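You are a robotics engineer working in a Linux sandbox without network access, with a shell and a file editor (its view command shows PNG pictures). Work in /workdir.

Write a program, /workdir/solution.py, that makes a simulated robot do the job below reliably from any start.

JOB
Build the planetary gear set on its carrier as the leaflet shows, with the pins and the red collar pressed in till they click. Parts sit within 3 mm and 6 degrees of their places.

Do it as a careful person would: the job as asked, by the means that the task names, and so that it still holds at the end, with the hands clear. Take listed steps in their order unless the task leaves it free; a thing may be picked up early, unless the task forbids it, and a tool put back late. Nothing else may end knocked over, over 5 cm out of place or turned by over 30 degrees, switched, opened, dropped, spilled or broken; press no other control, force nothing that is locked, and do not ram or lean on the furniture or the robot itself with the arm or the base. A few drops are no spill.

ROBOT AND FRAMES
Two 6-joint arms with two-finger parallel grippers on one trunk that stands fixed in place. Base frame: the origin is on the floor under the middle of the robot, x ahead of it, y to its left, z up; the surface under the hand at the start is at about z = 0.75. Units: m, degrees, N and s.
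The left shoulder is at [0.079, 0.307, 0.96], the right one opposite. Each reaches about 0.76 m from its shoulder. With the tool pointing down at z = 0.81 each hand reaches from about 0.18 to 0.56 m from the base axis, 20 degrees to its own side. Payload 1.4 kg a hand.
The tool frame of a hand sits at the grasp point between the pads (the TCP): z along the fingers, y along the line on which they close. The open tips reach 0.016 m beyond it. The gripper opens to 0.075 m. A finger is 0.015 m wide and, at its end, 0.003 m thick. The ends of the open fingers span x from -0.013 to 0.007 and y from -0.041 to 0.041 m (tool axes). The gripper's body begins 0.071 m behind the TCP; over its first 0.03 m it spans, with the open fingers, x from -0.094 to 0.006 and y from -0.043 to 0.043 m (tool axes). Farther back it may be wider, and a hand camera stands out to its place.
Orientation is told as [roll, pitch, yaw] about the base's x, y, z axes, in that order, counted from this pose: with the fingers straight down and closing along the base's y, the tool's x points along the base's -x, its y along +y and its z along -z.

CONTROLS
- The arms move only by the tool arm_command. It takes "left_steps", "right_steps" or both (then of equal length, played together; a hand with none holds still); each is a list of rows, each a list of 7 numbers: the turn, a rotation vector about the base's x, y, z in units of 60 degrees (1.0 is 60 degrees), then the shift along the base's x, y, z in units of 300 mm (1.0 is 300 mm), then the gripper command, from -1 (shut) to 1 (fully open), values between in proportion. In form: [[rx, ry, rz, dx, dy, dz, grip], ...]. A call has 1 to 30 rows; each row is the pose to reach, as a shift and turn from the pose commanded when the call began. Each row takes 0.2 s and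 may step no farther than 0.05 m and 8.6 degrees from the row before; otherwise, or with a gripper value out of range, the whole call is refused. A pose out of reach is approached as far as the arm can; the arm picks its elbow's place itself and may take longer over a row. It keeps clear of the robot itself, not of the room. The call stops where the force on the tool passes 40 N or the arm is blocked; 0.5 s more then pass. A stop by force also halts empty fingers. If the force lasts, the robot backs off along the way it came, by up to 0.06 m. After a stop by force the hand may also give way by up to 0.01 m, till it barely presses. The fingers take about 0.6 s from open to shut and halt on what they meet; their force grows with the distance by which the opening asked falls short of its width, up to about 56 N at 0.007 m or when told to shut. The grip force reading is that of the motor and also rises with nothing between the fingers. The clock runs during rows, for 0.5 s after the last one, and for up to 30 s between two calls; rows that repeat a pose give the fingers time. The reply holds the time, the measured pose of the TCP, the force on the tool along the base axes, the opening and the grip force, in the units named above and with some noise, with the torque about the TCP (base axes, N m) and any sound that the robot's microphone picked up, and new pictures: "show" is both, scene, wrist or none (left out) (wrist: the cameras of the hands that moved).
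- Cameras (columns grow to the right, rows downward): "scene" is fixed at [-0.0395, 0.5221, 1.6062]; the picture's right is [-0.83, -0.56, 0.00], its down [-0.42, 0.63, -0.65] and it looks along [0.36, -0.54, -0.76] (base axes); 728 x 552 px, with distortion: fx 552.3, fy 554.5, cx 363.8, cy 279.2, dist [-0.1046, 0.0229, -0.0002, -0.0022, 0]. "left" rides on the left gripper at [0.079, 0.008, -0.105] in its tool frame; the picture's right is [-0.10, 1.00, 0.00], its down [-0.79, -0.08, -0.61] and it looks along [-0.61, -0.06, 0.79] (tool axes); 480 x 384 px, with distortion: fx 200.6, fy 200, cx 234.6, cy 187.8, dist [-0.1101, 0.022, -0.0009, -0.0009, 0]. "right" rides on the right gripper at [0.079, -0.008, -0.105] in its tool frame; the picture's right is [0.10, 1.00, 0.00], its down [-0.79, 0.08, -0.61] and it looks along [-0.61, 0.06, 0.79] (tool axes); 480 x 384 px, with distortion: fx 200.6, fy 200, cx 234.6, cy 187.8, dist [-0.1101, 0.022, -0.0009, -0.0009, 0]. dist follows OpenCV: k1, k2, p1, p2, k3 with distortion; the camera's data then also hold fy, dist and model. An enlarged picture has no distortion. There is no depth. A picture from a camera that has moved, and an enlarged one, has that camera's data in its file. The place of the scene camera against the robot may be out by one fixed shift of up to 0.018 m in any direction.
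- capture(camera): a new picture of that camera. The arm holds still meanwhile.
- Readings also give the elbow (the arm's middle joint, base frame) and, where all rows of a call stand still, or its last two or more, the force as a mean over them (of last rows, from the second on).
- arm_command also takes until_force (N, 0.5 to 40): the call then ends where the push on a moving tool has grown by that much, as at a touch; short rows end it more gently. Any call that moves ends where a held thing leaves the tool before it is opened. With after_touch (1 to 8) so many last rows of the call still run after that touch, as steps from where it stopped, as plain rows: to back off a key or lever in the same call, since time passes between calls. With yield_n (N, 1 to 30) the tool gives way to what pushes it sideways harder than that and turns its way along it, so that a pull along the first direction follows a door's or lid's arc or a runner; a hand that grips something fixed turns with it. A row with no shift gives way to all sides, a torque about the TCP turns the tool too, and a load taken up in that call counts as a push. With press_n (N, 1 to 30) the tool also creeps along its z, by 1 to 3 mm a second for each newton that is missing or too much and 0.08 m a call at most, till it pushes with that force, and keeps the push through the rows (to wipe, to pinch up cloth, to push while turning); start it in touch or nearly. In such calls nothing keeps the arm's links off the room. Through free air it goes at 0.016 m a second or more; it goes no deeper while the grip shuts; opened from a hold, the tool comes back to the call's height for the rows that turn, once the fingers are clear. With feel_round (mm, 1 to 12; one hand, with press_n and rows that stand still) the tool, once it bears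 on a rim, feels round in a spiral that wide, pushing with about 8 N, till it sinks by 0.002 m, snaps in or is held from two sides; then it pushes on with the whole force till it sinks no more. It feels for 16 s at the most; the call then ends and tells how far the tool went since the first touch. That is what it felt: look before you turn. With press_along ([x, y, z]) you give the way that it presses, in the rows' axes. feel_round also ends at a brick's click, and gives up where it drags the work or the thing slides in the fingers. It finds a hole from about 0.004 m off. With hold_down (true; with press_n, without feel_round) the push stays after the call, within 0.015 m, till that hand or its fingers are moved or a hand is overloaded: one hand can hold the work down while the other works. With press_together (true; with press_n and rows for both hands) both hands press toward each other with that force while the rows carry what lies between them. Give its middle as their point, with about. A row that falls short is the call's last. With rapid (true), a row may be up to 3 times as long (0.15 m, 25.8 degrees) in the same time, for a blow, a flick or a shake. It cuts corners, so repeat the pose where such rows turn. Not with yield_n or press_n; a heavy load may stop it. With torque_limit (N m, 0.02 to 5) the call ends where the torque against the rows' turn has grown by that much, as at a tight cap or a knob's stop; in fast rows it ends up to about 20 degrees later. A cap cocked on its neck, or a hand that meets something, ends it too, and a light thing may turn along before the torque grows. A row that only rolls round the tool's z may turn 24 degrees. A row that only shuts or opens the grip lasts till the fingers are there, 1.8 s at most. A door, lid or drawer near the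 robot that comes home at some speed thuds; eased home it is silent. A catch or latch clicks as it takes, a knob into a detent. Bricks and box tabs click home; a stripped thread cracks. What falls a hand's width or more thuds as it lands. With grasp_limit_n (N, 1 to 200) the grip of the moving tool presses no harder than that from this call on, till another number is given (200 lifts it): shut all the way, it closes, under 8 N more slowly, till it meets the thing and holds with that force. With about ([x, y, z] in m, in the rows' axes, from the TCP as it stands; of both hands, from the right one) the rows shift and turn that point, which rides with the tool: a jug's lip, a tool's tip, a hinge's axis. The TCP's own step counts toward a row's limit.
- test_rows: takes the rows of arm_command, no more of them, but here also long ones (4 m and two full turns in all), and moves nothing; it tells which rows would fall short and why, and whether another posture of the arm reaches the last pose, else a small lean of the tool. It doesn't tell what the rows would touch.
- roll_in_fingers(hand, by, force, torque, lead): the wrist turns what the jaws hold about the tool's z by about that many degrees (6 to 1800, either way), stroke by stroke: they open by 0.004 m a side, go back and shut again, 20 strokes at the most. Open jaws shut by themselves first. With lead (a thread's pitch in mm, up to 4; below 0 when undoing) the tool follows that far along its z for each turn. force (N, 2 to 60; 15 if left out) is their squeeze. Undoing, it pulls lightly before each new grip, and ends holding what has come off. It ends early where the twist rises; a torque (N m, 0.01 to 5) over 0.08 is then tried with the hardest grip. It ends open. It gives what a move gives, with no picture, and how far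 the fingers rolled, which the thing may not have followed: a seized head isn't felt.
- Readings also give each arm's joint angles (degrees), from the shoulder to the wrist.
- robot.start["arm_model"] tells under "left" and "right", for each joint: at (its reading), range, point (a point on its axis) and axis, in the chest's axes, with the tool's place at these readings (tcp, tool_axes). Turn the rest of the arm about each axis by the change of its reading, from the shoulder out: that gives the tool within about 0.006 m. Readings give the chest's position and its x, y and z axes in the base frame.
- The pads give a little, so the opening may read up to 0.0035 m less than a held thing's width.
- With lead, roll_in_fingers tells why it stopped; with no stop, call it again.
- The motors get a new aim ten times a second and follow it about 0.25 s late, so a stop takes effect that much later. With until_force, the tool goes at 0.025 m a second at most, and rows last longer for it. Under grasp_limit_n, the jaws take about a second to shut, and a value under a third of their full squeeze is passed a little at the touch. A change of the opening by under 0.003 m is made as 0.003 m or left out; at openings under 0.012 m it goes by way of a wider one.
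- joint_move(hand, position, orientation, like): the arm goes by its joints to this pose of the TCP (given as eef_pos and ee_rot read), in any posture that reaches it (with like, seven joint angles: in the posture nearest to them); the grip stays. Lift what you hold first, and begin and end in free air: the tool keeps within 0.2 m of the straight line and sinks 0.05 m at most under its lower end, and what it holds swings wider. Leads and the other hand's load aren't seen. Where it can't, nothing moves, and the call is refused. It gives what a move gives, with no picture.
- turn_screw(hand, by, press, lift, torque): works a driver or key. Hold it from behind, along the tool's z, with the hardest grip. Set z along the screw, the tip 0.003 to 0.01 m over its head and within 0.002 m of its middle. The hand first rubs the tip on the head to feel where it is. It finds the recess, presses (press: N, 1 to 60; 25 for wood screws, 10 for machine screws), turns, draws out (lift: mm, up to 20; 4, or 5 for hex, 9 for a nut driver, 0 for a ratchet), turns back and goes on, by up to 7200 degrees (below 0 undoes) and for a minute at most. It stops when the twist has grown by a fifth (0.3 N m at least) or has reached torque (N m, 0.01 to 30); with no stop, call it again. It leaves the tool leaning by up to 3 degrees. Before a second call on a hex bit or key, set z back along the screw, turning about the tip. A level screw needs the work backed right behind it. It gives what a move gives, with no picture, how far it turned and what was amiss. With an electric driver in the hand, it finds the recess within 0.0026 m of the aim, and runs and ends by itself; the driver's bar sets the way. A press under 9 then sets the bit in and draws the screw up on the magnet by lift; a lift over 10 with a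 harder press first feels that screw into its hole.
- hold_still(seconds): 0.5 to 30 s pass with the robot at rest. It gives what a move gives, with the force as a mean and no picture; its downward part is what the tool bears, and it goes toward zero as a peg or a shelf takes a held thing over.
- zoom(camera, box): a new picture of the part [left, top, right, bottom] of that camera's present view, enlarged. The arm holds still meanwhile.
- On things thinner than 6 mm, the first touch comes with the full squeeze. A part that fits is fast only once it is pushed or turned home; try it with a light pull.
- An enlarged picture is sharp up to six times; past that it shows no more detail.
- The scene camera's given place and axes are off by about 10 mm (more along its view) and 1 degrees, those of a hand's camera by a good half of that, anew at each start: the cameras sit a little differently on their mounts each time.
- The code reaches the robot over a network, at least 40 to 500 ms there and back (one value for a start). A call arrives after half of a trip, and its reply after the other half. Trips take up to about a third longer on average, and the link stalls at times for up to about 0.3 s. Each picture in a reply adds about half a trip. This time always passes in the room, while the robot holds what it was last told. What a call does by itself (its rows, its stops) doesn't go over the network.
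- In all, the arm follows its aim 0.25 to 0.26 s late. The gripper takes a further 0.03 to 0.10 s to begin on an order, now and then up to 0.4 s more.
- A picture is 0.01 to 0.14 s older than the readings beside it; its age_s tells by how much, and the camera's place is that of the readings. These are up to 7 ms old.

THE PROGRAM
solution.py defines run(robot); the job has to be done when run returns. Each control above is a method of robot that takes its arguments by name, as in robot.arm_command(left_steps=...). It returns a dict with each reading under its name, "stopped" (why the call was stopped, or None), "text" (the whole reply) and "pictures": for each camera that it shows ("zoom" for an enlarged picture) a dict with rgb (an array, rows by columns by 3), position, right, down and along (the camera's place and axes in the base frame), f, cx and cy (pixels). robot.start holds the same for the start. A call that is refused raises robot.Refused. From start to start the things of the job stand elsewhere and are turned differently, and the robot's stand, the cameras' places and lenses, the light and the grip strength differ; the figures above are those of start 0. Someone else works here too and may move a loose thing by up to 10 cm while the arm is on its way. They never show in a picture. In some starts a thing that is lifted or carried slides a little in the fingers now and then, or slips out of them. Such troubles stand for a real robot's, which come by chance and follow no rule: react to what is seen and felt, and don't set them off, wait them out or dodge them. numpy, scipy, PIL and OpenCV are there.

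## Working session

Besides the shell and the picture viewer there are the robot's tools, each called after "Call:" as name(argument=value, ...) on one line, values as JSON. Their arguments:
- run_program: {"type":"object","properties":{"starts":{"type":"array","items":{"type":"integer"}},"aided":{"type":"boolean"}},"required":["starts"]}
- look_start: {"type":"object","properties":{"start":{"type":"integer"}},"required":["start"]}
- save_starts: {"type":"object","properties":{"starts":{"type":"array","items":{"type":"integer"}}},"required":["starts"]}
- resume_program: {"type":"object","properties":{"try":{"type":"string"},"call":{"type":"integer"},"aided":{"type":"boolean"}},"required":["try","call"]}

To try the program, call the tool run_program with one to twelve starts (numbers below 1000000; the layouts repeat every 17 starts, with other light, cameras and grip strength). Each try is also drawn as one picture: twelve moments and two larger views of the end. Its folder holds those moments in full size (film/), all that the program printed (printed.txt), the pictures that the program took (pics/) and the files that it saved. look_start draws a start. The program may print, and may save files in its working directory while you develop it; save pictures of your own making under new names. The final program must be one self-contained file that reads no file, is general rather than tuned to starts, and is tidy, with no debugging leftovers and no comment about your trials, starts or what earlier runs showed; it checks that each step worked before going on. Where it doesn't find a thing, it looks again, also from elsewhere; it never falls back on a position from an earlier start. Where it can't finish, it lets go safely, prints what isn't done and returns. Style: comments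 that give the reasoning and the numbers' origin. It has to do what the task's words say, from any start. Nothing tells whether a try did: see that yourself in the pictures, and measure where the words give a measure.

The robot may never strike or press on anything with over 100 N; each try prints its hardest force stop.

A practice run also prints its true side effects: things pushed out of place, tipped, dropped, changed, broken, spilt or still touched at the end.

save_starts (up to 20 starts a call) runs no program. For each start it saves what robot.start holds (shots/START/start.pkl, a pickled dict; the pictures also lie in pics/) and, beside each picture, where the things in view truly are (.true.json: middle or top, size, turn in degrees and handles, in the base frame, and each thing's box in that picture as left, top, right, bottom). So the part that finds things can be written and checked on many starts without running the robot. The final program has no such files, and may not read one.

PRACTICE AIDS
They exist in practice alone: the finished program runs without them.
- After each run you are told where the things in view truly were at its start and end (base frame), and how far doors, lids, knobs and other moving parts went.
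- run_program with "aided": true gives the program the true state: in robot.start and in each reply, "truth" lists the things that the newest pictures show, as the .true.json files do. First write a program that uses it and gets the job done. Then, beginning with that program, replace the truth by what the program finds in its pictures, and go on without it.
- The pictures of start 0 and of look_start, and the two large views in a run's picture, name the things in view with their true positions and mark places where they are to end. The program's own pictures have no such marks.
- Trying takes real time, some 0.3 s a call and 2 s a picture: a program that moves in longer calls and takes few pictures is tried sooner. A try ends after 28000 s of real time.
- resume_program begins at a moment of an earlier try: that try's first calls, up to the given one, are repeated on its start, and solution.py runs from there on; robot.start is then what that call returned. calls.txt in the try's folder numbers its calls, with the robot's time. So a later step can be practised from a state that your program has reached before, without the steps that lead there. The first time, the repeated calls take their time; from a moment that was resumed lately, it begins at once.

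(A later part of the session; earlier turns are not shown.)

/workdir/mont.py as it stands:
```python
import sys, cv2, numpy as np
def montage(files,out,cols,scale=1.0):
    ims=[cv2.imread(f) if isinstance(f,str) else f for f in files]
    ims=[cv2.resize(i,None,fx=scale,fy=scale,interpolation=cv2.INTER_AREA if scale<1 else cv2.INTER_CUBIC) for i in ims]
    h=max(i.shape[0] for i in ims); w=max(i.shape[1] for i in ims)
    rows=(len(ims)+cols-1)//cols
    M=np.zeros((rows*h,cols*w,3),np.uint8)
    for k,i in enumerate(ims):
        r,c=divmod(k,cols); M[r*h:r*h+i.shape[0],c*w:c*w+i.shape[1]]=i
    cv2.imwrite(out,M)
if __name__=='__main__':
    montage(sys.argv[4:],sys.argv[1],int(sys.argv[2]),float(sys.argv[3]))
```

```bash
cd /workdir && cat src/m8_handling.py src/m9_job.py
```

```text
# ------------------------------------------------------------------ handling

PADS = 10 * Z                               # where a pad bears: 6 mm from its end and its edges
HOVER = 36.0                                # from this far above, the camera sees a part in full


class Grasp(namedtuple('Grasp', 'in_hand width skew')):
    """A part's pose in the shut fingers, the width between them, and the angle by which they turn
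    it as they shut."""

    def pose(self, part):
        return upright(part.middle, self.skew) @ shift(-part.middle) @ part.pose @ inv(self.in_hand)

    @property
    def opening(self):
        return np.rint(self.width + 16 + 20 * abs(self.skew))


def grasps(part):
    """All ways to take a part, as one Grasp of arrays; how much less sure each is than the best;
    and a number that they share if they differ only by the part's symmetry."""
    shape = part.shape
    width, short, depth = shape.hold
    if not part.lies:
        # A pad rests on two teeth of a gear, or between two arms of the star plate.
        count = shape.teeth[0] if shape.teeth else 4 if shape is STAR else 24
        sides = [-52, 52] if shape is RING else [0]     # the ring is taken by its wall
        yaw, lean, side = grid((np.arange(count) + 0.5) * 2 * np.pi / count,
                               np.r_[-35:0:10, 0:66:5] * DEG, sides)
        tips = side[:, None] * Y + depth * Z - short * X
        frame = np.eye(4) if part.stands else inv(part.pose) @ part.flipped()
        width, skew, risk, group = np.full_like(yaw, width), 0 * yaw, 0 * yaw, lean + side
    else:
        # Leaning far, across its near end, so that the far end can be stood on; else across its
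        # middle. Where there is no room for that: across any end, askew, or from end to end.
        yaw, lean, skew, along = grid(np.arange(4) * np.pi / 2, np.r_[-35:0:9, 1:65:3] * DEG,
                                      np.array([0, -20, 20, -40, 40]) * DEG, [-1, 0, 1])
        across = abs(np.cos(yaw)) > 0.5
        keep = np.where(across, skew * along == 0, (skew == 0) & (along == 0))
        yaw, lean, skew, along, across = (v[keep] for v in (yaw, lean, skew, along, across))
        tips = along[:, None] * (shape.height / 2 - 5) * X - (shape.radius + 1) * Z
        frame = inv(part.pose) @ upright(part.middle, np.arctan2(*part.pose[1::-1, 2]))
        width, group = np.where(across, width, shape.height), lean + 9 * yaw + 99 * along
        risk = 12 * abs(skew) + 4 * across * abs(along + (lean > 30 * DEG))
    pads = tips + 6 * (abs(np.sin(lean)) + np.cos(lean))[:, None] * Z
    tools = frame @ spin(2, yaw) @ shift(pads) @ spin(1, np.pi - lean) @ shift(-PADS)
    # Beyond 55 degrees the camera comes down to the bench; that is only for the farthest parts.
    return Grasp(inv(tools), width, skew), risk + 4 * (lean / DEG - 55).clip(0), group


def attitudes(shape, in_hand):
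    """The poses, over the origin, in which a part so held can be put on the bench. A pin may lie
    or stand; any other part is put as nearly upright as the hand can lean. The last one, at the
    hand's easiest lean, is for when no other is within reach."""
    x, y, z = in_hand[:3, 2]
    leans = wrap(np.arctan2(-x, -z) + np.arange(4) * np.pi / 2)
    leans = leans[abs(leans) < 65 * DEG] if shape is PIN else leans[:1].clip(-55 * DEG, 55 * DEG)
    for lean in [*leans[:len(leans) * (abs(y) < 0.7)], 20 * DEG]:
        pose = tool_pose(np.zeros(3), 0.0, lean) @ in_hand
        if abs(pose[2, 2]) > 0.94:
            pose = twist(np.r_[0, 0, 0, np.cross(pose[:3, 2], np.sign(pose[2, 2]) * Z)]) @ pose
        part = Part(shape, pose)
        yield shift(-np.r_[part.middle[:2], np.vstack(part.rims())[:, 2].min()]) @ pose


class Handler(Worker):
    """A hand that takes parts and puts them down."""

    def strain(self, poses, opening, crowding, extra=0.0):
        """How awkward it is to work at each tool pose; infinite where it is out of reach."""
        leeway = np.minimum(self.leeway(poses), self.leeway(shift(HOVER * Z) @ poses))
        # At a lean of 20 degrees the camera looks on well and a push hardly bends the wrist.
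        lean, cant = np.arcsin(-poses[:, 2, 0]), np.arcsin(poses[:, 2, 1])
        cost = ((lean - 20 * DEG) / (25 * DEG)) ** 2 + (cant / (10 * DEG)) ** 2 + extra
        cost += (self.joints(poses)[:, 5] / 2) ** 2 + 10 * DEG / np.maximum(leeway, 1e-3)
        cost += 20 * behind_plate(place_of(poses) - 15 * X,
                                  place_of(poses @ self.mount()) + HOVER * Z)
        cost[leeway < 2.5 * DEG] = np.inf
        order = np.argsort(cost)
        cost[order[300:]] = np.inf
        best = order[np.isfinite(cost[order])]
        if len(best):
            hull = hand_hull(opening, self.mount())
            points = apply(poses[best], hull)
            cost[best] += 2 * (8 - off_plate(points).min(1)).clip(0)
            points[:, hull[:, 2] < -30, 2] -= 6     # only the fingers may touch the bench
            cost[best] += crowding(points)
        return cost

    def best_goal(self, in_hand, width, goals_for, crowding):
        """goals_for(hand, in_hand) gives the poses open to a part so held, and what they cost."""
        goals, extra = goals_for(self, in_hand)
        cost = self.strain(goals @ inv(in_hand), width + 8, crowding, extra)
        return cost.min(), goals[cost.argmin()]

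    def plan(self, part, goals_for, crowding):
        """The cost of the easiest grasp that also gets the part to a goal, and that grasp."""
        ways, cost, group = grasps(part)
        tools = ways.pose(part)
        cost += 8 * (tools[:, :3, 1] @ self.bench.rails(part)) ** 2
        for failed in self.bench.failures:
            cost += 6 * np.exp(-norm(norm(tools[:, :3, :3] - failed[:3, :3])) / 0.6
                               - norm((place_of(tools) - place_of(failed))[:, :2]) / 30)
        for barred in part.barred:
            cost[norm(norm(tools[:, :3, :3] - barred[:3, :3])) < 0.06] = np.inf
        for opening in np.unique(ways.opening):
            same = ways.opening == opening
            cost[same] = self.strain(tools[same], opening - 2, crowding, cost[same])
        best, done = (np.inf, None), set()
        for k in np.argsort(cost):
            if cost[k] < best[0] and group[k] not in done:
                done.add(group[k])
                grasp = Grasp(*(values[k] for values in ways))
                total = cost[k] + self.best_goal(grasp.in_hand, grasp.width, goals_for, crowding)[0]
                if total < best[0]:
                    best = total, grasp
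        return best

    def sink(self, goal, heights):
        """Comes down through these heights above a pose, making up for the miss at each. Only a
        steady descent keeps the joints' friction steady. It stops where something holds it back
        with some 4 N. Gives the height reached."""
        for k, height in enumerate(heights):
            stage = shift(height * Z) @ goal
            self.go(stage)
            lag = self.tool()[2, 3] - stage[2, 3]
            dbg.log('   sink', height, dbg.d6(stage, self.tool()), self.force, self.gap)  #D
            if self.stopped or (lag > 2 and self.force[2] + self.load > 3) or (k and lag > 8):
                break
            self.correct(stage)
        return height + lag

    def rise(self, height):
        self.go(shift(height * Z) @ self.tool())

    def spot(self, view, part, reach, beliefs):
        """Looks for a loose part within reach of its last pose, and notes where it is now. A later,
        looser belief has to explain the picture clearly better than the first."""
        turns = np.array([0, -12, -6, 6, 12] if part.lies or part.shape is STAR else [0]) * DEG
        poses = upright(part.middle, turns) @ shift(-part.middle) @ part.pose
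        fits = [locate(self.bench, view, part, poses, reach, belief) for belief in beliefs]
        merits = [fit.share - 0.08 * k if fit else 0 for k, fit in enumerate(fits)]
        fit = fits[np.argmax(merits)]
        dbg.show('spot', view, fit or dbg.LAST)  #D
        dbg.log('spot', part.shape.name, np.array(merits) * 10, fit and dbg.d6(part.pose, fit.pose), part.middle, dbg.truth(part.middle))  #D
        if fit:
            part.pose = fit.pose
        return fit

    def study(self, part):
        """Takes a close look at a part: from above, or aslant to see a pin's end. If three looks
        don't tell its ends apart, it counts as it is; it is looked at again once it stands."""
        shape, sides = part.shape, [Z]
        if shape is PIN:
            sides = unit(Z + np.outer([1, -1], part.pose[:3, 2])) if part.lies else ASLANT
        view = self.inspect(part.middle, shape.size + 18, 150 + shape.size, part.doubts, sides)
        part.doubts += 1
        if not view:
            raise Trouble('the %s cannot be seen from near' % shape.name)
        fit = self.spot(view, part, 14, [resting_belief(shape, 8), belief_of(15, 12)])
        # Any straight edge is half a pin, and a lying pin is more than half a standing one.
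        weak = fit and shape is PIN and fit.share < (0.5 if part.lies else 0.65)
        if weak and part.doubts < 2:
            return
        if weak or not fit:
            raise Missing('the %s is not where it was' % shape.name, part)
        end = socket_end(view, part.pose) if shape is PIN else 1
        if end < 0:
            part.pose = part.flipped()
        if end or part.doubts > 2:
            part.studied_by, part.sighted, part.doubts = self.side, unit(view.eye - part.middle), 0

    def home_in(self, part):
        """Looks at a part from between the fingers; False if it should show but doesn't. The part
        is taken to be where this line of sight and that of the close look come together."""
        eye = place_of(self.camera())
        if behind_plate(part.middle - part.shape.size / 2 * X, eye):
            return True
        view = self.look(part.middle, part.shape.size + 14)
        points = apply(part.pose, part.shape.seen_from(eye, part.pose)[:, :3])
        belief = belief_of(1.2, [1, 1, 5])
        belief[:3, :3] -= 0.8 * belief[0, 0] * np.outer(part.sighted, part.sighted)
        return (self.bench.hidden(view, points, [part]).mean() > 0.6
                or bool(self.spot(view, part, 9, [keeping_distance(belief, eye - part.middle)])))

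    def measure(self, view, close=False, swings=(0,), needed=0.0):
        """Finds the held part in a picture, and notes how it sits in the fingers. It may have swung
        between the pads by about one of these angles (degrees)."""
        part, pads = self.held, view.tool @ shift(PADS)
        shape, part.pose = part.shape, view.tool @ self.in_hand
        ray = unit(view.eye - apply(part.pose, shape.height * Z))
        # Seen square to its axis, a gear shows no face, and a pin no swing.
        edge_on = abs(ray @ part.pose[:3, 2]) < 0.1
        if edge_on and (shape is not PIN or len(swings) > 1):
            return None
        # The smaller a part, the less its apparent size tells about its distance.
        facing = upright(np.zeros(3), yaw_of(view.tool))
        belief = belief_of([min(shape.radius / 20, 2), 1.5, 1.5], [3, 3, 8], facing)
        if shape is PIN:
            belief = belief_of(1.5, [1.5, 0.3 if edge_on else 1.5, 8], facing)
        if shape is PINION or (shape is PIN and not close):
            belief = keeping_distance(belief, ray)
        poses = pads @ spin(1, np.array(swings) * DEG) @ shift(-PADS) @ self.taken
        fits = [locate(self.bench, view, part, [pose], 8, belief) for pose in poses]
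        fits = [fit for fit in fits if fit and fit.support > needed]
        fit = max(fits, key=lambda fit: fit.agree.sum(), default=None)
        dbg.log('held', len(swings), fit and fit.support, fit and dbg.d6(view.tool @ self.in_hand, fit.pose), self.gap, dbg.truth(place_of(poses[0])))  #D
        if fit:
            self.in_hand, part.pose = inv(view.tool) @ fit.pose, fit.pose
        return fit

    def pick(self, part, grasp):
        dbg.log('PICK', self.side, part.shape.name, dbg.tp(grasp.pose(part)), grasp.skew)  #D
        part.studied_by = None
        self.bench.failures.append(grasp.pose(part))    # until it has worked
        self.travel(shift(HOVER * Z) @ grasp.pose(part))
        for heights in ([HOVER, 27, 20, 15, 12], [9, 6, 4, 2, 0]):
            if not self.home_in(part) and heights[0] == HOVER:
                raise Trouble('the %s does not show between the fingers' % part.shape.name)
            goal = grasp.pose(part)
            height = self.sink(goal, heights)
            if height > heights[-1] + 6:
                raise Trouble('the fingers could not get down to the %s' % part.shape.name)
        if height > 1.5:
            self.sink(goal, [0, -1])
        self.grip(0)
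        dbg.log('gripped', self.gap, dbg.d6(goal, self.tool()))  #D
        # Too deep, the fingers shut on the rails under a thin part, or wedge between its arms.
        for extra in (1.5, 3) if part.shape in (BEARING, STAR) else ():
            if self.gap > grasp.width + 1:
                self.grip(grasp.opening)
                self.rise(16)
                self.sink(goal, extra + np.array([12, 9, 6, 4, 2, 0]))
                self.grip(0)
                dbg.log('regripped', self.gap, dbg.d6(goal, self.tool()))  #D
        # The pads give, so the gap reads up to 3.5 mm less than the width; on teeth, which are
        # reckoned with that, a smaller gap means a hold on one tooth only.
        least = -2 if part.shape in (SUN, PINION) else -4.5
        if not least < self.gap - grasp.width < (2 if part.shape is BEARING else 4.5):
            self.grip(grasp.opening)
            raise Trouble('the fingers missed the %s' % part.shape.name)
        miss = inv(self.tool()) @ goal
        miss[1, 3] = 0                                  # the pads have centred the part
        self.held, self.held_gap = part, self.gap
        self.taken = self.in_hand = miss @ grasp.in_hand
        self.rise(HOVER)
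        dbg.log('lifted', self.gap, self.force, self.in_hand[:3, 3])  #D
        if self.force[2] + self.load < -7 and self.tool()[2, 3] < goal[2, 3] + HOVER / 2:
            self.held, self.in_hand = None, np.eye(4)
            self.go(goal)
            self.grip(grasp.opening)
            raise Trouble('the fingers took hold of something fixed')

    def carry(self, goals_for, crowding, height):
        """Brings the held part to this height above the easiest of the goals, and gives that goal.
        Where the part is then seen to have swung in the fingers, the goal is chosen anew."""
        part = self.held
        for _ in range(3):
            self.taken = before = self.in_hand
            cost, goal = self.best_goal(before, self.gap, goals_for, crowding)
            dbg.log('CARRY', cost, dbg.tp(goal @ inv(before)))  #D
            if cost == np.inf:
                raise Trouble('the %s cannot be put down as it is held' % part.shape.name)
            self.travel(shift(height * Z) @ goal @ inv(before))
< truncated lines 267-369 >
        def goals_for(hand, in_hand):
            ways = list(attitudes(part.shape, in_hand))
            goals = np.vstack([upright(spots[which], yaw) @ way for way in ways])
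            # Upright is best. A lying part is stood up most easily with its top toward the arm.
            away = (goals[:, :3, 2] * unit(place_of(goals) - hand.chain.base)).sum(1)
            up = goals[:, 2, 2]
            extra = np.tile(cost[which], len(ways)) + 20 * (1 - up) + 4 * away * (up < 0.5)
            extra[-len(which):] += 200 * (len(ways) > 1)
            return goals, extra
        return goals_for

    def choose(self, parts, goals_of):
        """The cost, grasp, hand and part by which a goal is most easily reached. A hand that has
        already looked at a part is given the edge."""
        options = []
        for part in parts:
            goals_for, crowding = goals_of(part), self.bench.crowding(part)
            for hand in self.hands:
                cost, grasp = hand.plan(part, goals_for, crowding)
                options.append((cost - 2 * (part.studied_by == hand.side), grasp, hand, part))
        dbg.log('options', np.array([o[0] for o in options]))  #D
        return min(options, key=lambda option: option[0], default=(np.inf, None, None, None))

    def sight(self, hand):
        """Takes a picture of the carrier and the held part. Gives the view and the carrier's pose
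        as this hand sees it now, which takes out the play in its joints."""
        carrier = self.carrier
        view = hand.look(place_of(carrier.pose) + 15 * Z, 78)
        held = None  #D
        if hand.held:
            hand.measure(view)
            held = dbg.LAST  #D
        outline = self.bench.outline(view, CARRIER, [carrier])
        poses = [carrier.pose] + [pose for _, pose in search(view, outline, [carrier.pose], 8)]
        fit = max((refine(view, outline, pose, belief_of(2, [0.3, 0.3, 1]), carrier.pose,
                          (9, 6, 4, 3, 2, 2)) for pose in poses), key=lambda fit: fit.support)
        dbg.show('sight', view, fit, held)  #D
        dbg.log('carrier', fit.support, len(fit.edges), dbg.d6(carrier.pose, fit.pose))  #D
        return view, fit.pose if fit.support > 0.4 else carrier.pose

    def height_seen(self, hand, step, seat):
        """How high the held part is above its seat; infinite if it is beside it, or stands on its
        guide farther off than the chamfers reach."""
        miss = change(self.sight(hand)[1] @ seat, hand.held.pose)
        dbg.log('miss', miss[:3], miss[3:] / DEG, dbg.truth(hand.held.middle))  #D
        on_top = miss[2] > step.entry - step.seat - 0.5
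        return miss[2] if norm(miss[:2]) < (2 if on_top else 7) else np.inf

    def press_in(self, hand, step, seat, goal):
        """Presses till the part clicks, which takes 10 to 20 N; beyond 25 N a part slides in the
        fingers. Gives the height above the seat at which it ends."""
        hand.clicked, entry = False, step.entry - step.seat
        hand.sink(goal, entry + np.arange(1, -10, -2))
        dbg.log('reached', change(goal, hand.tool())[2], 'entry', step.entry - step.seat)  #D
        for force in (8, 12, 16, 20, 23, 26):
            hand.push(goal, force)
            dbg.log('push', force, dbg.d6(goal, hand.tool()), hand.force, hand.clicked)  #D
            # 12 N take a part well in, unless it stands on the rim; more would not help then.
            on_rim = force >= 12 and change(goal, hand.tool())[2] > entry - 2.5
            if hand.clicked or on_rim or hand.stopped:
                break
        self.height_seen(hand, step, seat)  #D
        return 0 if hand.clicked else np.inf

    def slide_on(self, hand, step, seat, goal):
        """Lowers the part as far as the fingers have room, feeling round where it catches.
        Gives the height above the seat at which it ends."""
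        entry, slides = step.entry - step.seat, step.slides - step.seat
        above = self.bench.relief([hand.held], 0)
        overlap = -above(apply(goal, hand_hull(hand.gap + 6, hand.mount()))).min()
        lowest = np.clip(overlap, -2, slides - 4)
        height = hand.sink(goal, np.linspace(entry + 1, lowest, int((entry - lowest) / 3) + 2))
        dbg.log('reached', height, 'entry', entry, 'lowest', lowest)  #D
        height = self.height_seen(hand, step, seat)
        for _ in range(3):
            if not max(lowest, 0) + 3 < height < np.inf:
                break
            hand.feel_in(5)
            before, height = height, self.height_seen(hand, step, seat)
            if height > before - 2:
                break
        return height

    def insert(self, hand, step):
        part, entry = hand.held, step.entry - step.seat
        # The joints let go in jerks, so a try may miss by chance. What the camera judges worst is
        # the held part's distance, so later tries vary that; mostly inward, because a stretched arm
        # slides outward on what it touches.
        for inward in np.array([0.5, 2.2, -1.2, 3.7, 0.5]) + 0.7 * (step.shape in (PIN, PINION)):
            seat = inv(self.carrier.pose) @ hand.carry(
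                self.on_carrier(step), self.bench.crowding(part), entry + 21)
            dbg.log('INSERT', part.shape.name, seat[:3, 3])  #D
            aside = shift(inward * heading(yaw_of(hand.tool())))
            for heights in ([18, 15, 12], [9, 7, 5], [3]):
                goal = aside @ self.sight(hand)[1] @ seat @ inv(hand.in_hand)
                hand.sink(goal, entry + np.array(heights))
            height = (self.slide_on if step.slides else self.press_in)(hand, step, seat, goal)
            if height < (step.slides or step.entry) - step.seat:
                hand.let_go(8)
                part.pose = self.carrier.pose @ seat
                # Let go above its seat, it has to be seen there; else it only must not be seen
                # to have come up again.
                if not step.slides or not self.look_into(hand, step, part, [seat]):
                    if height > 2:
                        raise Missing('the %s is not in its seat' % part.shape.name, part)
                    part.seat = seat
                if part.seat is None:
                    raise Trouble('the %s is stuck above its seat' % part.shape.name)
                return
            hand.go(shift((entry + 21) * Z) @ goal)
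        raise Trouble('the %s does not go in' % part.shape.name)

    def look_into(self, hand, step, part, seats, needed=0.0):
        """Looks, from up to three sides, for a part in or above one of these seats, and notes where
        it is. Tells whether it was found, with at least the support needed."""
        belief, found = belief_of([0.6, 0.6, 3], [2, 2, 8]), False
        for choice in range(3):
            hand.face(place_of(self.carrier.pose), 200, choice, ASLANT)
            view, carrier = self.sight(hand)
            fits = []
            for seat in seats:
                for height in np.arange(0, step.entry - step.seat + 2, 2.5):
                    fit = examine(self.bench, view, part.shape, carrier @ shift(height * Z) @ seat,
                                  belief, [part])
                    if fit and fit.support > needed:
                        fit.seat = seat if change(carrier @ seat, fit.pose)[2] < 3 else None
                        fits.append(fit)
            dbg.log('SEATED', unit(view.eye - place_of(carrier))[2], np.array([[f.share * 10, change(carrier @ seats[0], f.pose)[2]] for f in fits[:6]]), dbg.truth(place_of(carrier @ seats[0]) + part.shape.height / 2 * Z))  #D
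            if fits:
                fit = max(fits, key=lambda fit: fit.share - 0.1 * (fit.seat is None))
                dbg.show('seat', view, fit)  #D
                found, part.seat = True, fit.seat
                part.pose = self.carrier.pose @ (inv(carrier) @ fit.pose if fit.seat is None
                                                 else fit.seat)
            if part.seat is not None:
                break
        return found

    def read_phase(self, hand):
        """Looks from above at how the meshed gears stand."""
        if hand.face(place_of(self.carrier.pose), 200):
            view, carrier = self.sight(hand)
            total = 0
            for part in self.seated(SUN) + self.seated(PINION):
                clarity, pose = self.bench.teeth(view, part.shape, carrier @ part.seat, [part])
                turn = part.shape.teeth[0] * yaw_of(inv(carrier) @ pose)
                total += clarity ** 2 * np.exp(1j * (turn if part.shape is SUN else np.pi - turn))
                dbg.log('phase', clarity, wrap(turn if part.shape is SUN else np.pi - turn) / DEG)  #D
            self.phase = np.angle(total)

    def advance(self, step):
        """Takes the next move toward getting one more part of this step in its place: straight
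        there if that is easy enough, else to a spot from which it will be."""
        loose = [part for part in self.bench.of_kind(step.shape) if part.seat is None]
        if not loose:
            return self.hunt(step)
        loose = [part for part in loose if part.studied_by or part.doubts] or loose
        cost, grasp, hand, part = self.choose(
            [part for part in loose if part.stands], lambda part: self.on_carrier(step))
        direct = part is not None and cost < 45 + 25 * part.moves
        if not direct:
            cost, grasp, hand, part = self.choose(loose, self.on_bench)
        if cost == np.inf:
            raise Missing('no hand reaches the %s' % step.shape.name, part)
        self.use(hand)
        if part.studied_by != hand.side:
            return hand.study(part)
        hand.grip(grasp.opening)
        if not hand.reaches(grasp.pose(part)):
            dbg.log('barred', hand.side, cost, dbg.tp(grasp.pose(part)), grasp.skew)  #D
            return part.barred.append(grasp.pose(part))
        hand.pick(part, grasp)
        if not direct:
            return hand.set_down(self.on_bench)
        self.insert(hand, step)
        if step.shape in (SUN, PINION):
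            self.read_phase(hand)

    def hunt(self, step, place=None):
        """Looks for a missing part: round its last place, all over the bench, and in its seats."""
        bench, shape = self.bench, step.shape
        known = len(bench.of_kind(shape))

        def found(views, least):
            for poses_at in (resting_poses, standing_poses, poses_on_disc):
                discover(bench, shape, views, poses_at, least, self.missed)
                if len(bench.of_kind(shape)) > known:
                    dbg.log('FOUND', shape.name, bench.parts[-1].middle, dbg.truth(bench.parts[-1].middle))  #D
                    return True

        views = []
        if place is not None:
            offsets = [0 * X, 0 * X, *110 * heading(np.arange(5) * 0.4 * np.pi)]
            for k, offset in enumerate(offsets):
                spot = place_of(on_bench(place + offset, height=10))
                hand = self.use(min(self.hands, key=lambda hand: norm(hand.chain.base - spot)))
                view = hand.inspect(spot, 130, 290, k == 1)
                if view: dbg.show('hunt', view)  #D
                if view:
                    views.append(view)
                    if found([view], 0.72):
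                        return
        self.sweeps += 1
        offset = OFFSETS[self.sweeps % len(OFFSETS)]
        views += [view for hand in self.hands for view in sweep(self.use(hand), offset)]
        if found(views, 0.72):
            return
        part = Part(shape, np.eye(4))
        if self.look_into(self.use(self.hands[0]), step, part, self.open_seats(step), 0.6):
            bench.parts.append(part)
        elif not found(views, 0):
            raise Trouble('a %s cannot be found' % shape.name)

    def back_off(self):
        for hand in self.hands:
            if hand.tool()[2, 3] < TABLE + 110:
                hand.lead = np.zeros(6)
                hand.rise(25)

    def clear_hands(self):
        """After a setback: backs off, and puts down whatever is still held."""
        self.back_off()
        for hand in self.hands:
            if hand.held:
                hand.set_down(self.on_bench)

    def prepare(self):
        for offset in OFFSETS:
            try:
                self.carrier = survey(self.hands, self.bench, offset)
                return
            except self.setbacks as setback:
                dbg.log('TROUBLE', setback.args[0])  #D
                reason = setback
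                self.back_off()
        raise reason

    def work_through(self, step):
        """Does one step of the leaflet. Every move begins with a look, so after a setback it simply
        goes on from what is then seen."""
        count, setbacks, upset, lost = len(step.places), 0, False, None
        for _ in range(60 + 30 * count):    # a part takes two to six moves when all goes well
            try:
                if upset:
                    self.clear_hands()
                    upset = False
                elif lost:
                    part, lost = lost, None
                    self.hunt(step, part.middle)
                elif len(self.seated(step.shape)) < count:
                    self.advance(step)
                else:
                    return
            except self.setbacks as setback:
                dbg.log('TROUBLE', setback.args[0])  #D
                setbacks, upset = setbacks + 1, True
                if isinstance(setback, Missing):
                    lost = setback.args[1]
                    self.bench.parts.remove(lost)
                    self.missed.append(lost.middle)
                if setbacks > 5 + 3 * count:
                    raise
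        raise Trouble('the %s cannot be brought to its seat' % step.shape.name)

    def finish(self):
        """Gets both hands empty and clear, and tells what is left undone."""
        for hand in self.hands:
            with suppress(*self.setbacks):
                if hand.held:
                    self.clear_hands()
            with suppress(*self.setbacks):
                if hand.held:               # lowers it where it is till it bears on something
                    hand.sink(hand.tool(), np.arange(-4, -200, -4))
                    hand.let_go(16)
            with suppress(*self.setbacks):
                hand.park()
        left = ['%s (%d)' % (step.shape.name, len(self.open_seats(step)))
                for step in STEPS if self.open_seats(step)]
        print('Not in place: ' + ', '.join(left) if left else 'The gear set is built.')


def run(robot):
    robot = dbg.Proxy(robot)  #D
    job = Job(robot)
    dbg.begin(robot, job)  #D
    try:
        job.prepare()
        dbg.surveyed()  #D
        for step in STEPS:
            if dbg.skip(step.shape.name): continue  #D
            job.work_through(step)
    except job.setbacks as setback:
        print('Stopped:', setback.args[0])
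    except Exception: dbg.log(dbg.traceback.format_exc()); print('CRASH')  #D
    job.finish()
```

```bash
cd /workdir && sed -n '262,300p' src/m8_handling.py; sed -n '1,72p' src/m9_job.py
```

```text
            cost, goal = self.best_goal(before, self.gap, goals_for, crowding)
            dbg.log('CARRY', cost, dbg.tp(goal @ inv(before)))  #D
            if cost == np.inf:
                raise Trouble('the %s cannot be put down as it is held' % part.shape.name)
            self.travel(shift(height * Z) @ goal @ inv(before))
            view = self.look(Part(part.shape, self.tool() @ before).middle, part.shape.size + 16)
            fit = self.measure(view, True) or self.measure(view, True, np.arange(-90, 91, 5), 0.75)
            self.taken = self.in_hand
            dbg.show('carry', view, fit or dbg.LAST)  #D
            if tilt_of(inv(before) @ self.in_hand) < 7 * DEG:
                return goal
        raise Trouble('the %s does not keep still in the fingers' % part.shape.name)

    def let_go(self, room):
        """Takes the strain off the arm, opens by this much and draws the hand up."""
        part = self.held
        part.pose = self.tool() @ self.in_hand
        self.held, self.in_hand, self.lead = None, np.eye(4), np.zeros(6)
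        self.bench.failures.pop()
        self.go(self.tool())
        self.grip(self.gap + room)
        self.rise(HOVER)

    def set_down(self, goals_of):
        """Puts the held part on the bench. If it bears on something too soon, either that spot is
        taken or the part has slid in the fingers; so each further spot is allowed more."""
        part = self.held
        for allowed in (8, 14, 22):
            pose = self.carry(goals_of(part), self.bench.crowding(part), 22 + allowed)
            heights = np.r_[np.arange(18 + allowed, 7, -6), 4, 2:-11:-2]
            height = self.sink(pose @ inv(self.in_hand), heights)
            dbg.log('touched', height)  #D
            if height < allowed:
                self.let_go(24)
                part.pose, part.moves, part.barred = pose, part.moves + 1, []
                return
            self.bench.clutter[norm(self.bench.spots - on_bench(place_of(pose))[:3, 3]) < 30] = LOW
            self.rise(25)
        raise Trouble('something is in the way of the %s' % part.shape.name)


# ----------------------------------------------------------------------- job

# The leaflet's steps. For each kind of part: its places on the carrier, and three heights of its
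# lower face above the disc: in its seat, where it first meets its guide, and from where it slides
# home by itself (None for the parts that are pressed in).
Step = namedtuple('Step', 'shape places seat entry slides')
CENTRE = np.zeros((1, 3))
STEPS = [Step(PIN, HOLES, -8, 0, None), Step(BEARING, CENTRE, 0, 35, 16),
         Step(SUN, CENTRE, 4, 35, 23), Step(PINION, HOLES, 0, 28, 16),
         Step(RING, CENTRE, 0, 20, 15), Step(STAR, CENTRE, 21, 28, 25),
         Step(COLLAR, CENTRE, 26, 35, None)]
OFFSETS = (0, 75, -40, 35)                  # each sweep of the bench looks from other places


class Job:
    def __init__(self, robot):
        self.bench = Bench()
        self.hands = [Handler(robot, side, self.bench) for side in ('left', 'right')]
        self.setbacks = (Trouble, robot.Refused)
        self.carrier = None
        self.phase = 0.0                    # the centre gear's turn, at a full circle to a tooth
        self.missed = []                    # places at which a part was looked for in vain
        self.sweeps = 0

    def seated(self, shape):
        return [part for part in self.bench.of_kind(shape) if part.seat is not None]

    def use(self, hand):
        """Gets the other hand out of this one's way."""
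        for other in self.hands:
            if other is not hand:
                other.park()
        return hand

    def open_seats(self, step):
        taken = [place_of(part.seat) for part in self.seated(step.shape)]
        return [shift(place + step.seat * Z) for place in step.places
                if all(norm((place - other)[:2]) > 10 for other in taken)]

    def on_carrier(self, step):
        """Goals in all the seats that are open to a part; a gear's teeth have to mesh."""
        shape = step.shape
        count = shape.teeth[0] if shape.teeth else 4 if shape is STAR else 24
        yaws = np.arange(count) * 2 * np.pi / count
        if shape in (PINION, RING):
            # On each line of centres a tooth faces a gap, and all tooth counts divide by four.
            yaws = yaws + (np.pi * (shape is PINION) - self.phase) / count
        goals = np.vstack([seat @ spin(2, yaws) for seat in self.open_seats(step)])

        def goals_for(hand, in_hand):
            # Fingers that lean backward are for parts close to the robot; here they have no room.
            # Beyond 40 degrees the camera sees part and carrier edge on.
            lean = -np.arcsin(in_hand[0, 2]) / DEG
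            return self.carrier.pose @ goals, 60 * (lean < -1) + 6 * max(0, lean - 41)
        return goals_for

    def on_bench(self, part):
        """Goals on bare mat near the carrier, where a part can be taken anew."""
        bench = self.bench
        spots = bench.spots[::10, ::10].reshape(-1, 3)
        taken = bench.relief([part], 0)(bench.spots) < -1
        room = ndimage.distance_transform_edt(~taken)[bench.cells(spots)] * bench.CELL
        cost = norm(spots - place_of(self.carrier.pose)) / 80
        cost += (part.shape.radius + 45 - room).clip(0) / 5
        best = np.argsort(cost)[:60]
        which, yaw = grid(best, np.arange(24) * 15 * DEG)

        def goals_for(hand, in_hand):
            ways = list(attitudes(part.shape, in_hand))
            goals = np.vstack([upright(spots[which], yaw) @ way for way in ways])
```

```bash
cd /workdir && ./lg 038_start44 360 380 'xxx' | cut -c1-200; echo; ./lg 038_start50 520 572 'sink' | cut -c1-200
```

```text
 360    sink 11 [-0.0 0.2 -0.4 -0.0 0.1 0.1] [0.0 -0.5 0.0] 10.60
 361    sink 9 [0.2 0.1 0.6 -0.0 0.1 0.2] [-0.6 -0.3 0.1] 10.60
 362    sink 7 [0.3 -0.2 1.3 -0.1 0.1 0.1] [0.4 -0.7 1.2] 10.60
 363    sink 5 [0.4 -0.3 2.9 -0.1 0.1 0.1] [-0.6 -0.5 1.3] 10.60
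 364    sink 3 [0.3 -0.3 4.0 -0.2 -0.1 0.2] [-0.2 1.3 4.0] 10.60
 364 reached 6.96 entry 8
 365 push 8 [-0.1 -0.0 3.5 -0.2 -0.1 0.1] [0.4 0.5 5.8] False
 366 TEXT heard: snap
 366 push 12 [-0.1 -0.3 -0.3 -0.1 0.2 0.0] [-0.6 1.1 5.1] True
 367 held 1 None None 10.60 pinion pin [460.0 5.0 792.0] yaw -3.0 tilt 1
 367 carrier 0.84 162 [-0.7 -0.3 -1.6 -0.2 0.2 -0.1]
 367 miss [-0.3 0.7 0.7] [-0.1 0.1 0.1] pinion pin [460.0 5.0 792.0] yaw -3.0 tilt 1
 370 options []
 370 options [34.9 75.9]
 371    travel left [2.4 -1.1 -2.0 0.0 0.0 -0.1] [0.5 -1.8 -1.1]
 372 spot pin [7.7 7.0] [0.1 -3.0 0.2 0.2 -1.2 0.1] [275.4 201.2 754.0] pinion pin [271.0 201.0 756.0] yaw -172.0 tilt 90
 372 socket 0.64 0.06
 372 options []
 372 options [33.0 71.2]
 373 TEXT left hand out of reach, approached as far as the arm can: row 26 (row 26: the arm would meet the robot's body; short by 0.003 m and 5.0 degrees)
 373    travel left [5.4 -15.8 -0.1 2.2 16.6 -58.9] [0.6 -0.7 0.5]
 373 TROUBLE the left hand met something on its way
 374 options []
 374 options [131.8 133.0]
 375    travel left [0.1 0.9 0.5 0.0 0.0 1.0] [-1.1 -0.2 -1.0]
 376 spot pin [7.7 7.1] [0.1 1.3 0.5 0.1 -0.4 -0.1] [275.6 198.2 754.6] pinion pin [271.0 201.0 756.0] yaw -172.0 tilt 90
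 376 socket 0.63 0.06
 376 options []
 376 options [127.2 131.8]
 377    travel left [0.4 1.5 -1.2 -0.6 0.4 0.9] [0.9 -0.9 -0.2]
 378 spot pin [8.1 9.6] [0.3 -2.0 -7.4 -0.4 4.2 -0.4] [275.7 199.5 755.2] pinion pin [271.0 201.0 756.0] yaw -172.0 tilt 90
 378 socket 0.14 0.11
 378 options []
 378 options [161.1 164.1]
 380 PICK left pin [276.0 197.6 755.6 -131.7 1.0 -0.0] 0.70

 525 regripped 37.00 [-3.3 -0.1 1.0 0.1 0.8 -0.2]
 534 regripped 37.00 [-3.0 -0.4 2.5 0.2 1.4 -0.5]
 535 TROUBLE the fingers missed the bearing
 536 options [42.5 40.2]
 537    travel right [-0.1 -0.7 0.8 0.6 0.2 -0.2] [-0.3 -1.4 0.4]
 538 spot bearing [9.7 8.9] [-1.7 0.4 0.5 -1.9 0.1 0.1] [316.0 -150.6 761.3] needle thrust bearing [315.0 -152.0 761.0] yaw -91.0 tilt 18
 538 options [42.1 38.2]
 540 PICK right bearing [313.2 -150.2 776.0 -68.8 9.0 4.1] 0.00
 542    travel right [-1.7 1.8 -0.3 -0.2 0.2 1.0] [0.0 0.0 0.4]
 543 spot bearing [9.7] [0.9 -0.1 1.7 1.7 -0.4 -3.7] [314.3 -150.2 761.8] needle thrust bearing [315.0 -152.0 761.0] yaw -91.0 tilt 18
 549 spot bearing [10.0] [0.2 0.2 -0.4 0.2 -0.0 -0.1] [315.2 -150.4 763.5] needle thrust bearing [315.0 -152.0 761.0] yaw -91.0 tilt 18
 555 gripped 35.60 [-2.8 -1.1 -0.1 -0.2 0.9 -0.2]
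 564 regripped 33.70 [-3.7 -1.5 0.8 0.1 0.6 -0.2]
 565 lifted 33.70 [4.2 4.1 -33.8] [3.2 0.1 16.9]
 567 TROUBLE the fingers took hold of something fixed
 568 options [45.0 43.2]
 569    travel right [0.2 1.8 0.6 -0.4 -0.0 0.3] [0.8 0.3 -0.8]
 570 spot bearing [0.0 0.0] None [315.3 -150.2 763.2] planet pinion [388.0 -209.0 760.0] yaw 119.0 tilt 0
 570 TROUBLE the bearing is not where it was
 572    travel right [-0.8 -1.1 -2.2 -0.4 0.2 0.1] [0.3 -0.7 0.0]
```

```bash
cd /workdir && ./lg 038_start50 498 575 'xxx' | cut -c1-170; cat mm.py | head -30; ls runs/038_start50 | head; ls runs/038_start50/d | sed -n '1,3p'
```

```text
 498    travel right [-0.2 1.9 1.3 -0.1 -0.6 0.7] [-1.6 -1.0 -0.3]
 499 spot bearing [9.7 8.9] [1.2 -0.1 0.3 0.2 0.1 0.0] [313.4 -150.8 760.4] needle thrust bearing [315.0 -151.0 761.0] yaw -89.0 tilt 18
 499 options [42.0 37.7]
 501 PICK right bearing [315.6 -158.8 772.5 97.5 41.5 -0.1] 0.00
 503    travel right [-0.3 0.3 -0.9 -0.3 0.6 -0.1] [0.0 -0.4 0.1]
 504 spot bearing [9.7] [1.9 0.5 0.7 1.6 0.1 -0.3] [314.6 -151.0 760.7] needle thrust bearing [315.0 -151.0 761.0] yaw -89.0 tilt 18
 505    sink 36.00 [-1.4 0.2 0.5 -0.3 0.4 0.0] [0.1 0.3 0.3] 48.50
 506    sink 27 [1.0 0.7 1.0 -0.3 0.2 -0.0] [0.6 -0.1 1.0] 48.50
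 507    sink 20 [-0.1 0.3 0.6 -0.3 0.2 0.1] [1.0 0.1 1.0] 48.50
 508    sink 15 [0.7 -0.3 0.1 -0.3 0.2 0.0] [0.4 -0.1 0.4] 48.50
 509    sink 12 [0.1 -0.4 0.4 -0.3 0.1 0.0] [0.0 0.8 0.9] 48.50
 510 spot bearing [9.9] [-0.5 -0.1 -0.0 0.3 -0.0 -0.5] [316.5 -150.5 761.4] needle thrust bearing [315.0 -151.0 761.0] yaw -89.0 tilt 18
 511    sink 9 [0.2 0.1 -1.1 -0.3 -0.4 0.2] [0.2 0.7 0.1] 48.50
 512    sink 6 [-0.3 -0.0 1.1 -0.3 -0.4 0.2] [-0.6 -0.2 0.2] 48.50
 513    sink 4 [0.0 0.0 -0.7 -0.3 -0.5 0.2] [-0.2 -0.1 0.3] 48.50
 514    sink 2 [-0.2 -0.3 -0.1 -0.3 -0.4 0.2] [-1.0 0.4 1.4] 48.50
 515    sink 0 [-1.1 -0.2 -0.6 -0.2 -0.1 0.2] [0.0 -0.1 -0.5] 48.50
 516 gripped 37.00 [-3.1 -0.1 -0.8 -0.2 1.1 -0.6]
 519    sink 13.50 [-1.7 -0.2 -0.7 -0.2 0.6 -0.1] [-0.6 0.3 -0.3] 48.80
 520    sink 10.50 [0.6 0.2 0.8 -0.1 -0.2 0.3] [-0.1 -1.3 0.3] 48.80
 521    sink 7.50 [1.8 0.4 1.2 -0.0 -0.5 0.5] [0.3 0.4 0.0] 48.80
 522    sink 5.50 [0.7 0.4 0.2 0.0 -0.3 0.2] [0.0 0.1 0.2] 48.80
 523    sink 3.50 [0.4 0.3 -0.5 0.0 -0.2 0.2] [-0.1 1.0 0.5] 48.80
 524    sink 1.50 [0.3 -0.2 -0.1 -0.0 -0.2 0.2] [-1.8 0.2 0.7] 48.80
 525 regripped 37.00 [-3.3 -0.1 1.0 0.1 0.8 -0.2]
 528    sink 15 [-2.9 -0.4 -1.7 0.3 0.3 -0.2] [-0.5 -0.1 0.3] 48.80
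 529    sink 12 [-0.8 -0.0 0.4 0.4 0.1 -0.3] [-0.2 -0.7 0.5] 48.80
 530    sink 9 [0.0 0.1 0.3 0.4 0.0 -0.3] [-0.6 -0.3 -0.1] 48.80
 531    sink 7 [-0.3 0.1 0.5 0.3 0.3 -0.2] [-1.3 -0.1 0.5] 48.80
 532    sink 5 [0.3 0.2 -0.0 0.3 0.2 -0.2] [0.2 0.3 -0.1] 48.80
 533    sink 3 [1.1 0.3 -0.0 0.4 0.1 -0.2] [0.0 1.0 0.0] 48.80
 534 regripped 37.00 [-3.0 -0.4 2.5 0.2 1.4 -0.5]
 535 TROUBLE the fingers missed the bearing
 536 options [42.5 40.2]
 537    travel right [-0.1 -0.7 0.8 0.6 0.2 -0.2] [-0.3 -1.4 0.4]
 538 spot bearing [9.7 8.9] [-1.7 0.4 0.5 -1.9 0.1 0.1] [316.0 -150.6 761.3] needle thrust bearing [315.0 -152.0 761.0] yaw -91.0 tilt 18
 538 options [42.1 38.2]
 540 PICK right bearing [313.2 -150.2 776.0 -68.8 9.0 4.1] 0.00
 542    travel right [-1.7 1.8 -0.3 -0.2 0.2 1.0] [0.0 0.0 0.4]
 543 spot bearing [9.7] [0.9 -0.1 1.7 1.7 -0.4 -3.7] [314.3 -150.2 761.8] needle thrust bearing [315.0 -152.0 761.0] yaw -91.0 tilt 18
 544    sink 36.00 [-1.4 0.7 -1.3 -0.5 0.4 0.8] [0.1 -0.1 0.2] 48.80
 545    sink 27 [1.3 1.3 3.0 0.1 -0.4 -0.0] [-0.5 0.1 -0.2] 48.80
 546    sink 20 [0.6 0.2 1.8 0.1 -0.4 -0.1] [-0.8 0.0 0.7] 48.80
 547    sink 15 [0.4 0.1 0.9 0.1 -0.4 -0.2] [-0.2 -0.2 0.2] 48.80
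 548    sink 12 [0.5 0.1 0.1 0.1 -0.5 -0.3] [-0.2 0.2 2.0] 48.80
 549 spot bearing [10.0] [0.2 0.2 -0.4 0.2 -0.0 -0.1] [315.2 -150.4 763.5] needle thrust bearing [315.0 -152.0 761.0] yaw -91.0 tilt 18
 550    sink 9 [-1.7 -0.3 -1.5 0.1 -0.1 -0.0] [-0.9 -0.3 -0.1] 48.80
 551    sink 6 [-1.6 -1.2 -1.3 -0.1 0.1 -0.1] [-0.6 -0.7 0.5] 48.80
 552    sink 4 [-1.2 -0.9 -0.3 -0.1 0.2 -0.1] [-0.5 -0.2 0.7] 48.80
 553    sink 2 [0.2 -0.2 -0.2 -0.1 0.2 -0.2] [-0.5 0.0 -0.8] 48.80
 554    sink 0 [1.1 0.4 1.2 0.0 0.0 -0.1] [-0.7 -0.3 0.4] 48.80
 555 gripped 35.60 [-2.8 -1.1 -0.1 -0.2 0.9 -0.2]
 558    sink 13.50 [0.9 0.6 -0.9 0.1 0.2 -0.5] [-0.1 0.7 0.0] 48.50
 559    sink 10.50 [1.3 1.0 0.9 0.3 -0.1 -0.5] [-0.7 0.0 0.1] 48.50
 560    sink 7.50 [0.3 0.5 -0.0 0.3 -0.1 -0.4] [-0.2 -0.1 -0.1] 48.50
 561    sink 5.50 [-0.2 0.2 1.0 0.3 -0.1 -0.4] [0.5 0.3 0.5] 48.50
 562    sink 3.50 [0.2 0.0 -0.1 0.3 -0.1 -0.3] [0.4 0.6 0.9] 48.50
 563    sink 1.50 [-0.2 -0.6 -0.2 0.2 -0.1 -0.4] [-0.8 -0.3 0.3] 48.50
 564 regripped 33.70 [-3.7 -1.5 0.8 0.1 0.6 -0.2]
 565 lifted 33.70 [4.2 4.1 -33.8] [3.2 0.1 16.9]
 567 TROUBLE the fingers took hold of something fixed
 568 options [45.0 43.2]
 569    travel right [0.2 1.8 0.6 -0.4 -0.0 0.3] [0.8 0.3 -0.8]
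 570 spot bearing [0.0 0.0] None [315.3 -150.2 763.2] planet pinion [388.0 -209.0 760.0] yaw 119.0 tilt 0
 570 TROUBLE the bearing is not where it was
 572    travel right [-0.8 -1.1 -2.2 -0.4 0.2 0.1] [0.3 -0.7 0.0]
 573 FOUND bearing [318.9 -263.7 758.4] needle thrust bearing [319.0 -266.0 752.0] yaw -96.0 tilt 0
 573 options [49.3 39.3]
 574    travel right [1.3 2.2 1.3 0.0 -0.3 0.5] [0.5 0.2 0.2]
 575 spot bearing [9.6 8.8] [0.6 -4.7 -2.6 -0.4 0.5 4.4] [318.9 -263.7 758.4] needle thrust bearing [319.0 -266.0 752.0] yaw -96.0 tilt 0
 575 options [49.7 37.4]
import sys,glob,os
from mont import montage
F=[]
for a in sys.argv[3:]:
    r,ns=a.split(':')
    for n in ns.split(','): F+=glob.glob(f'runs/{r}/d/{int(n):04d}_*.jpg')
if os.path.exists('v/a.png'): os.remove('v/a.png')
montage(F,'v/a.png',int(sys.argv[1]),float(sys.argv[2]))
calls.txt
ck_survey.pkl
creep.txt
d
film
film.png
log.txt
maps.pkl
pics
printed.txt
0109.pkl
0109_spot.jpg
0113.pkl
```

```bash
cd /workdir && python3 mm.py 3 0.5 038_start50:499,504,510,543,549,570 && grep -n -E '^ *(56[3-9]|570)' runs/038_start50/calls.txt | cut -c1-260
```

```text
563:563 1065.6 s arm_command
564:564 1071.5 s arm_command
565:565 1073.5 s arm_command
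566:566 1075.6 s arm_command
567:567 1076.9 s arm_command
568:568 1079.1 s arm_command
569:569 1082.0 s arm_command
570:570 1082.1 s zoom
```

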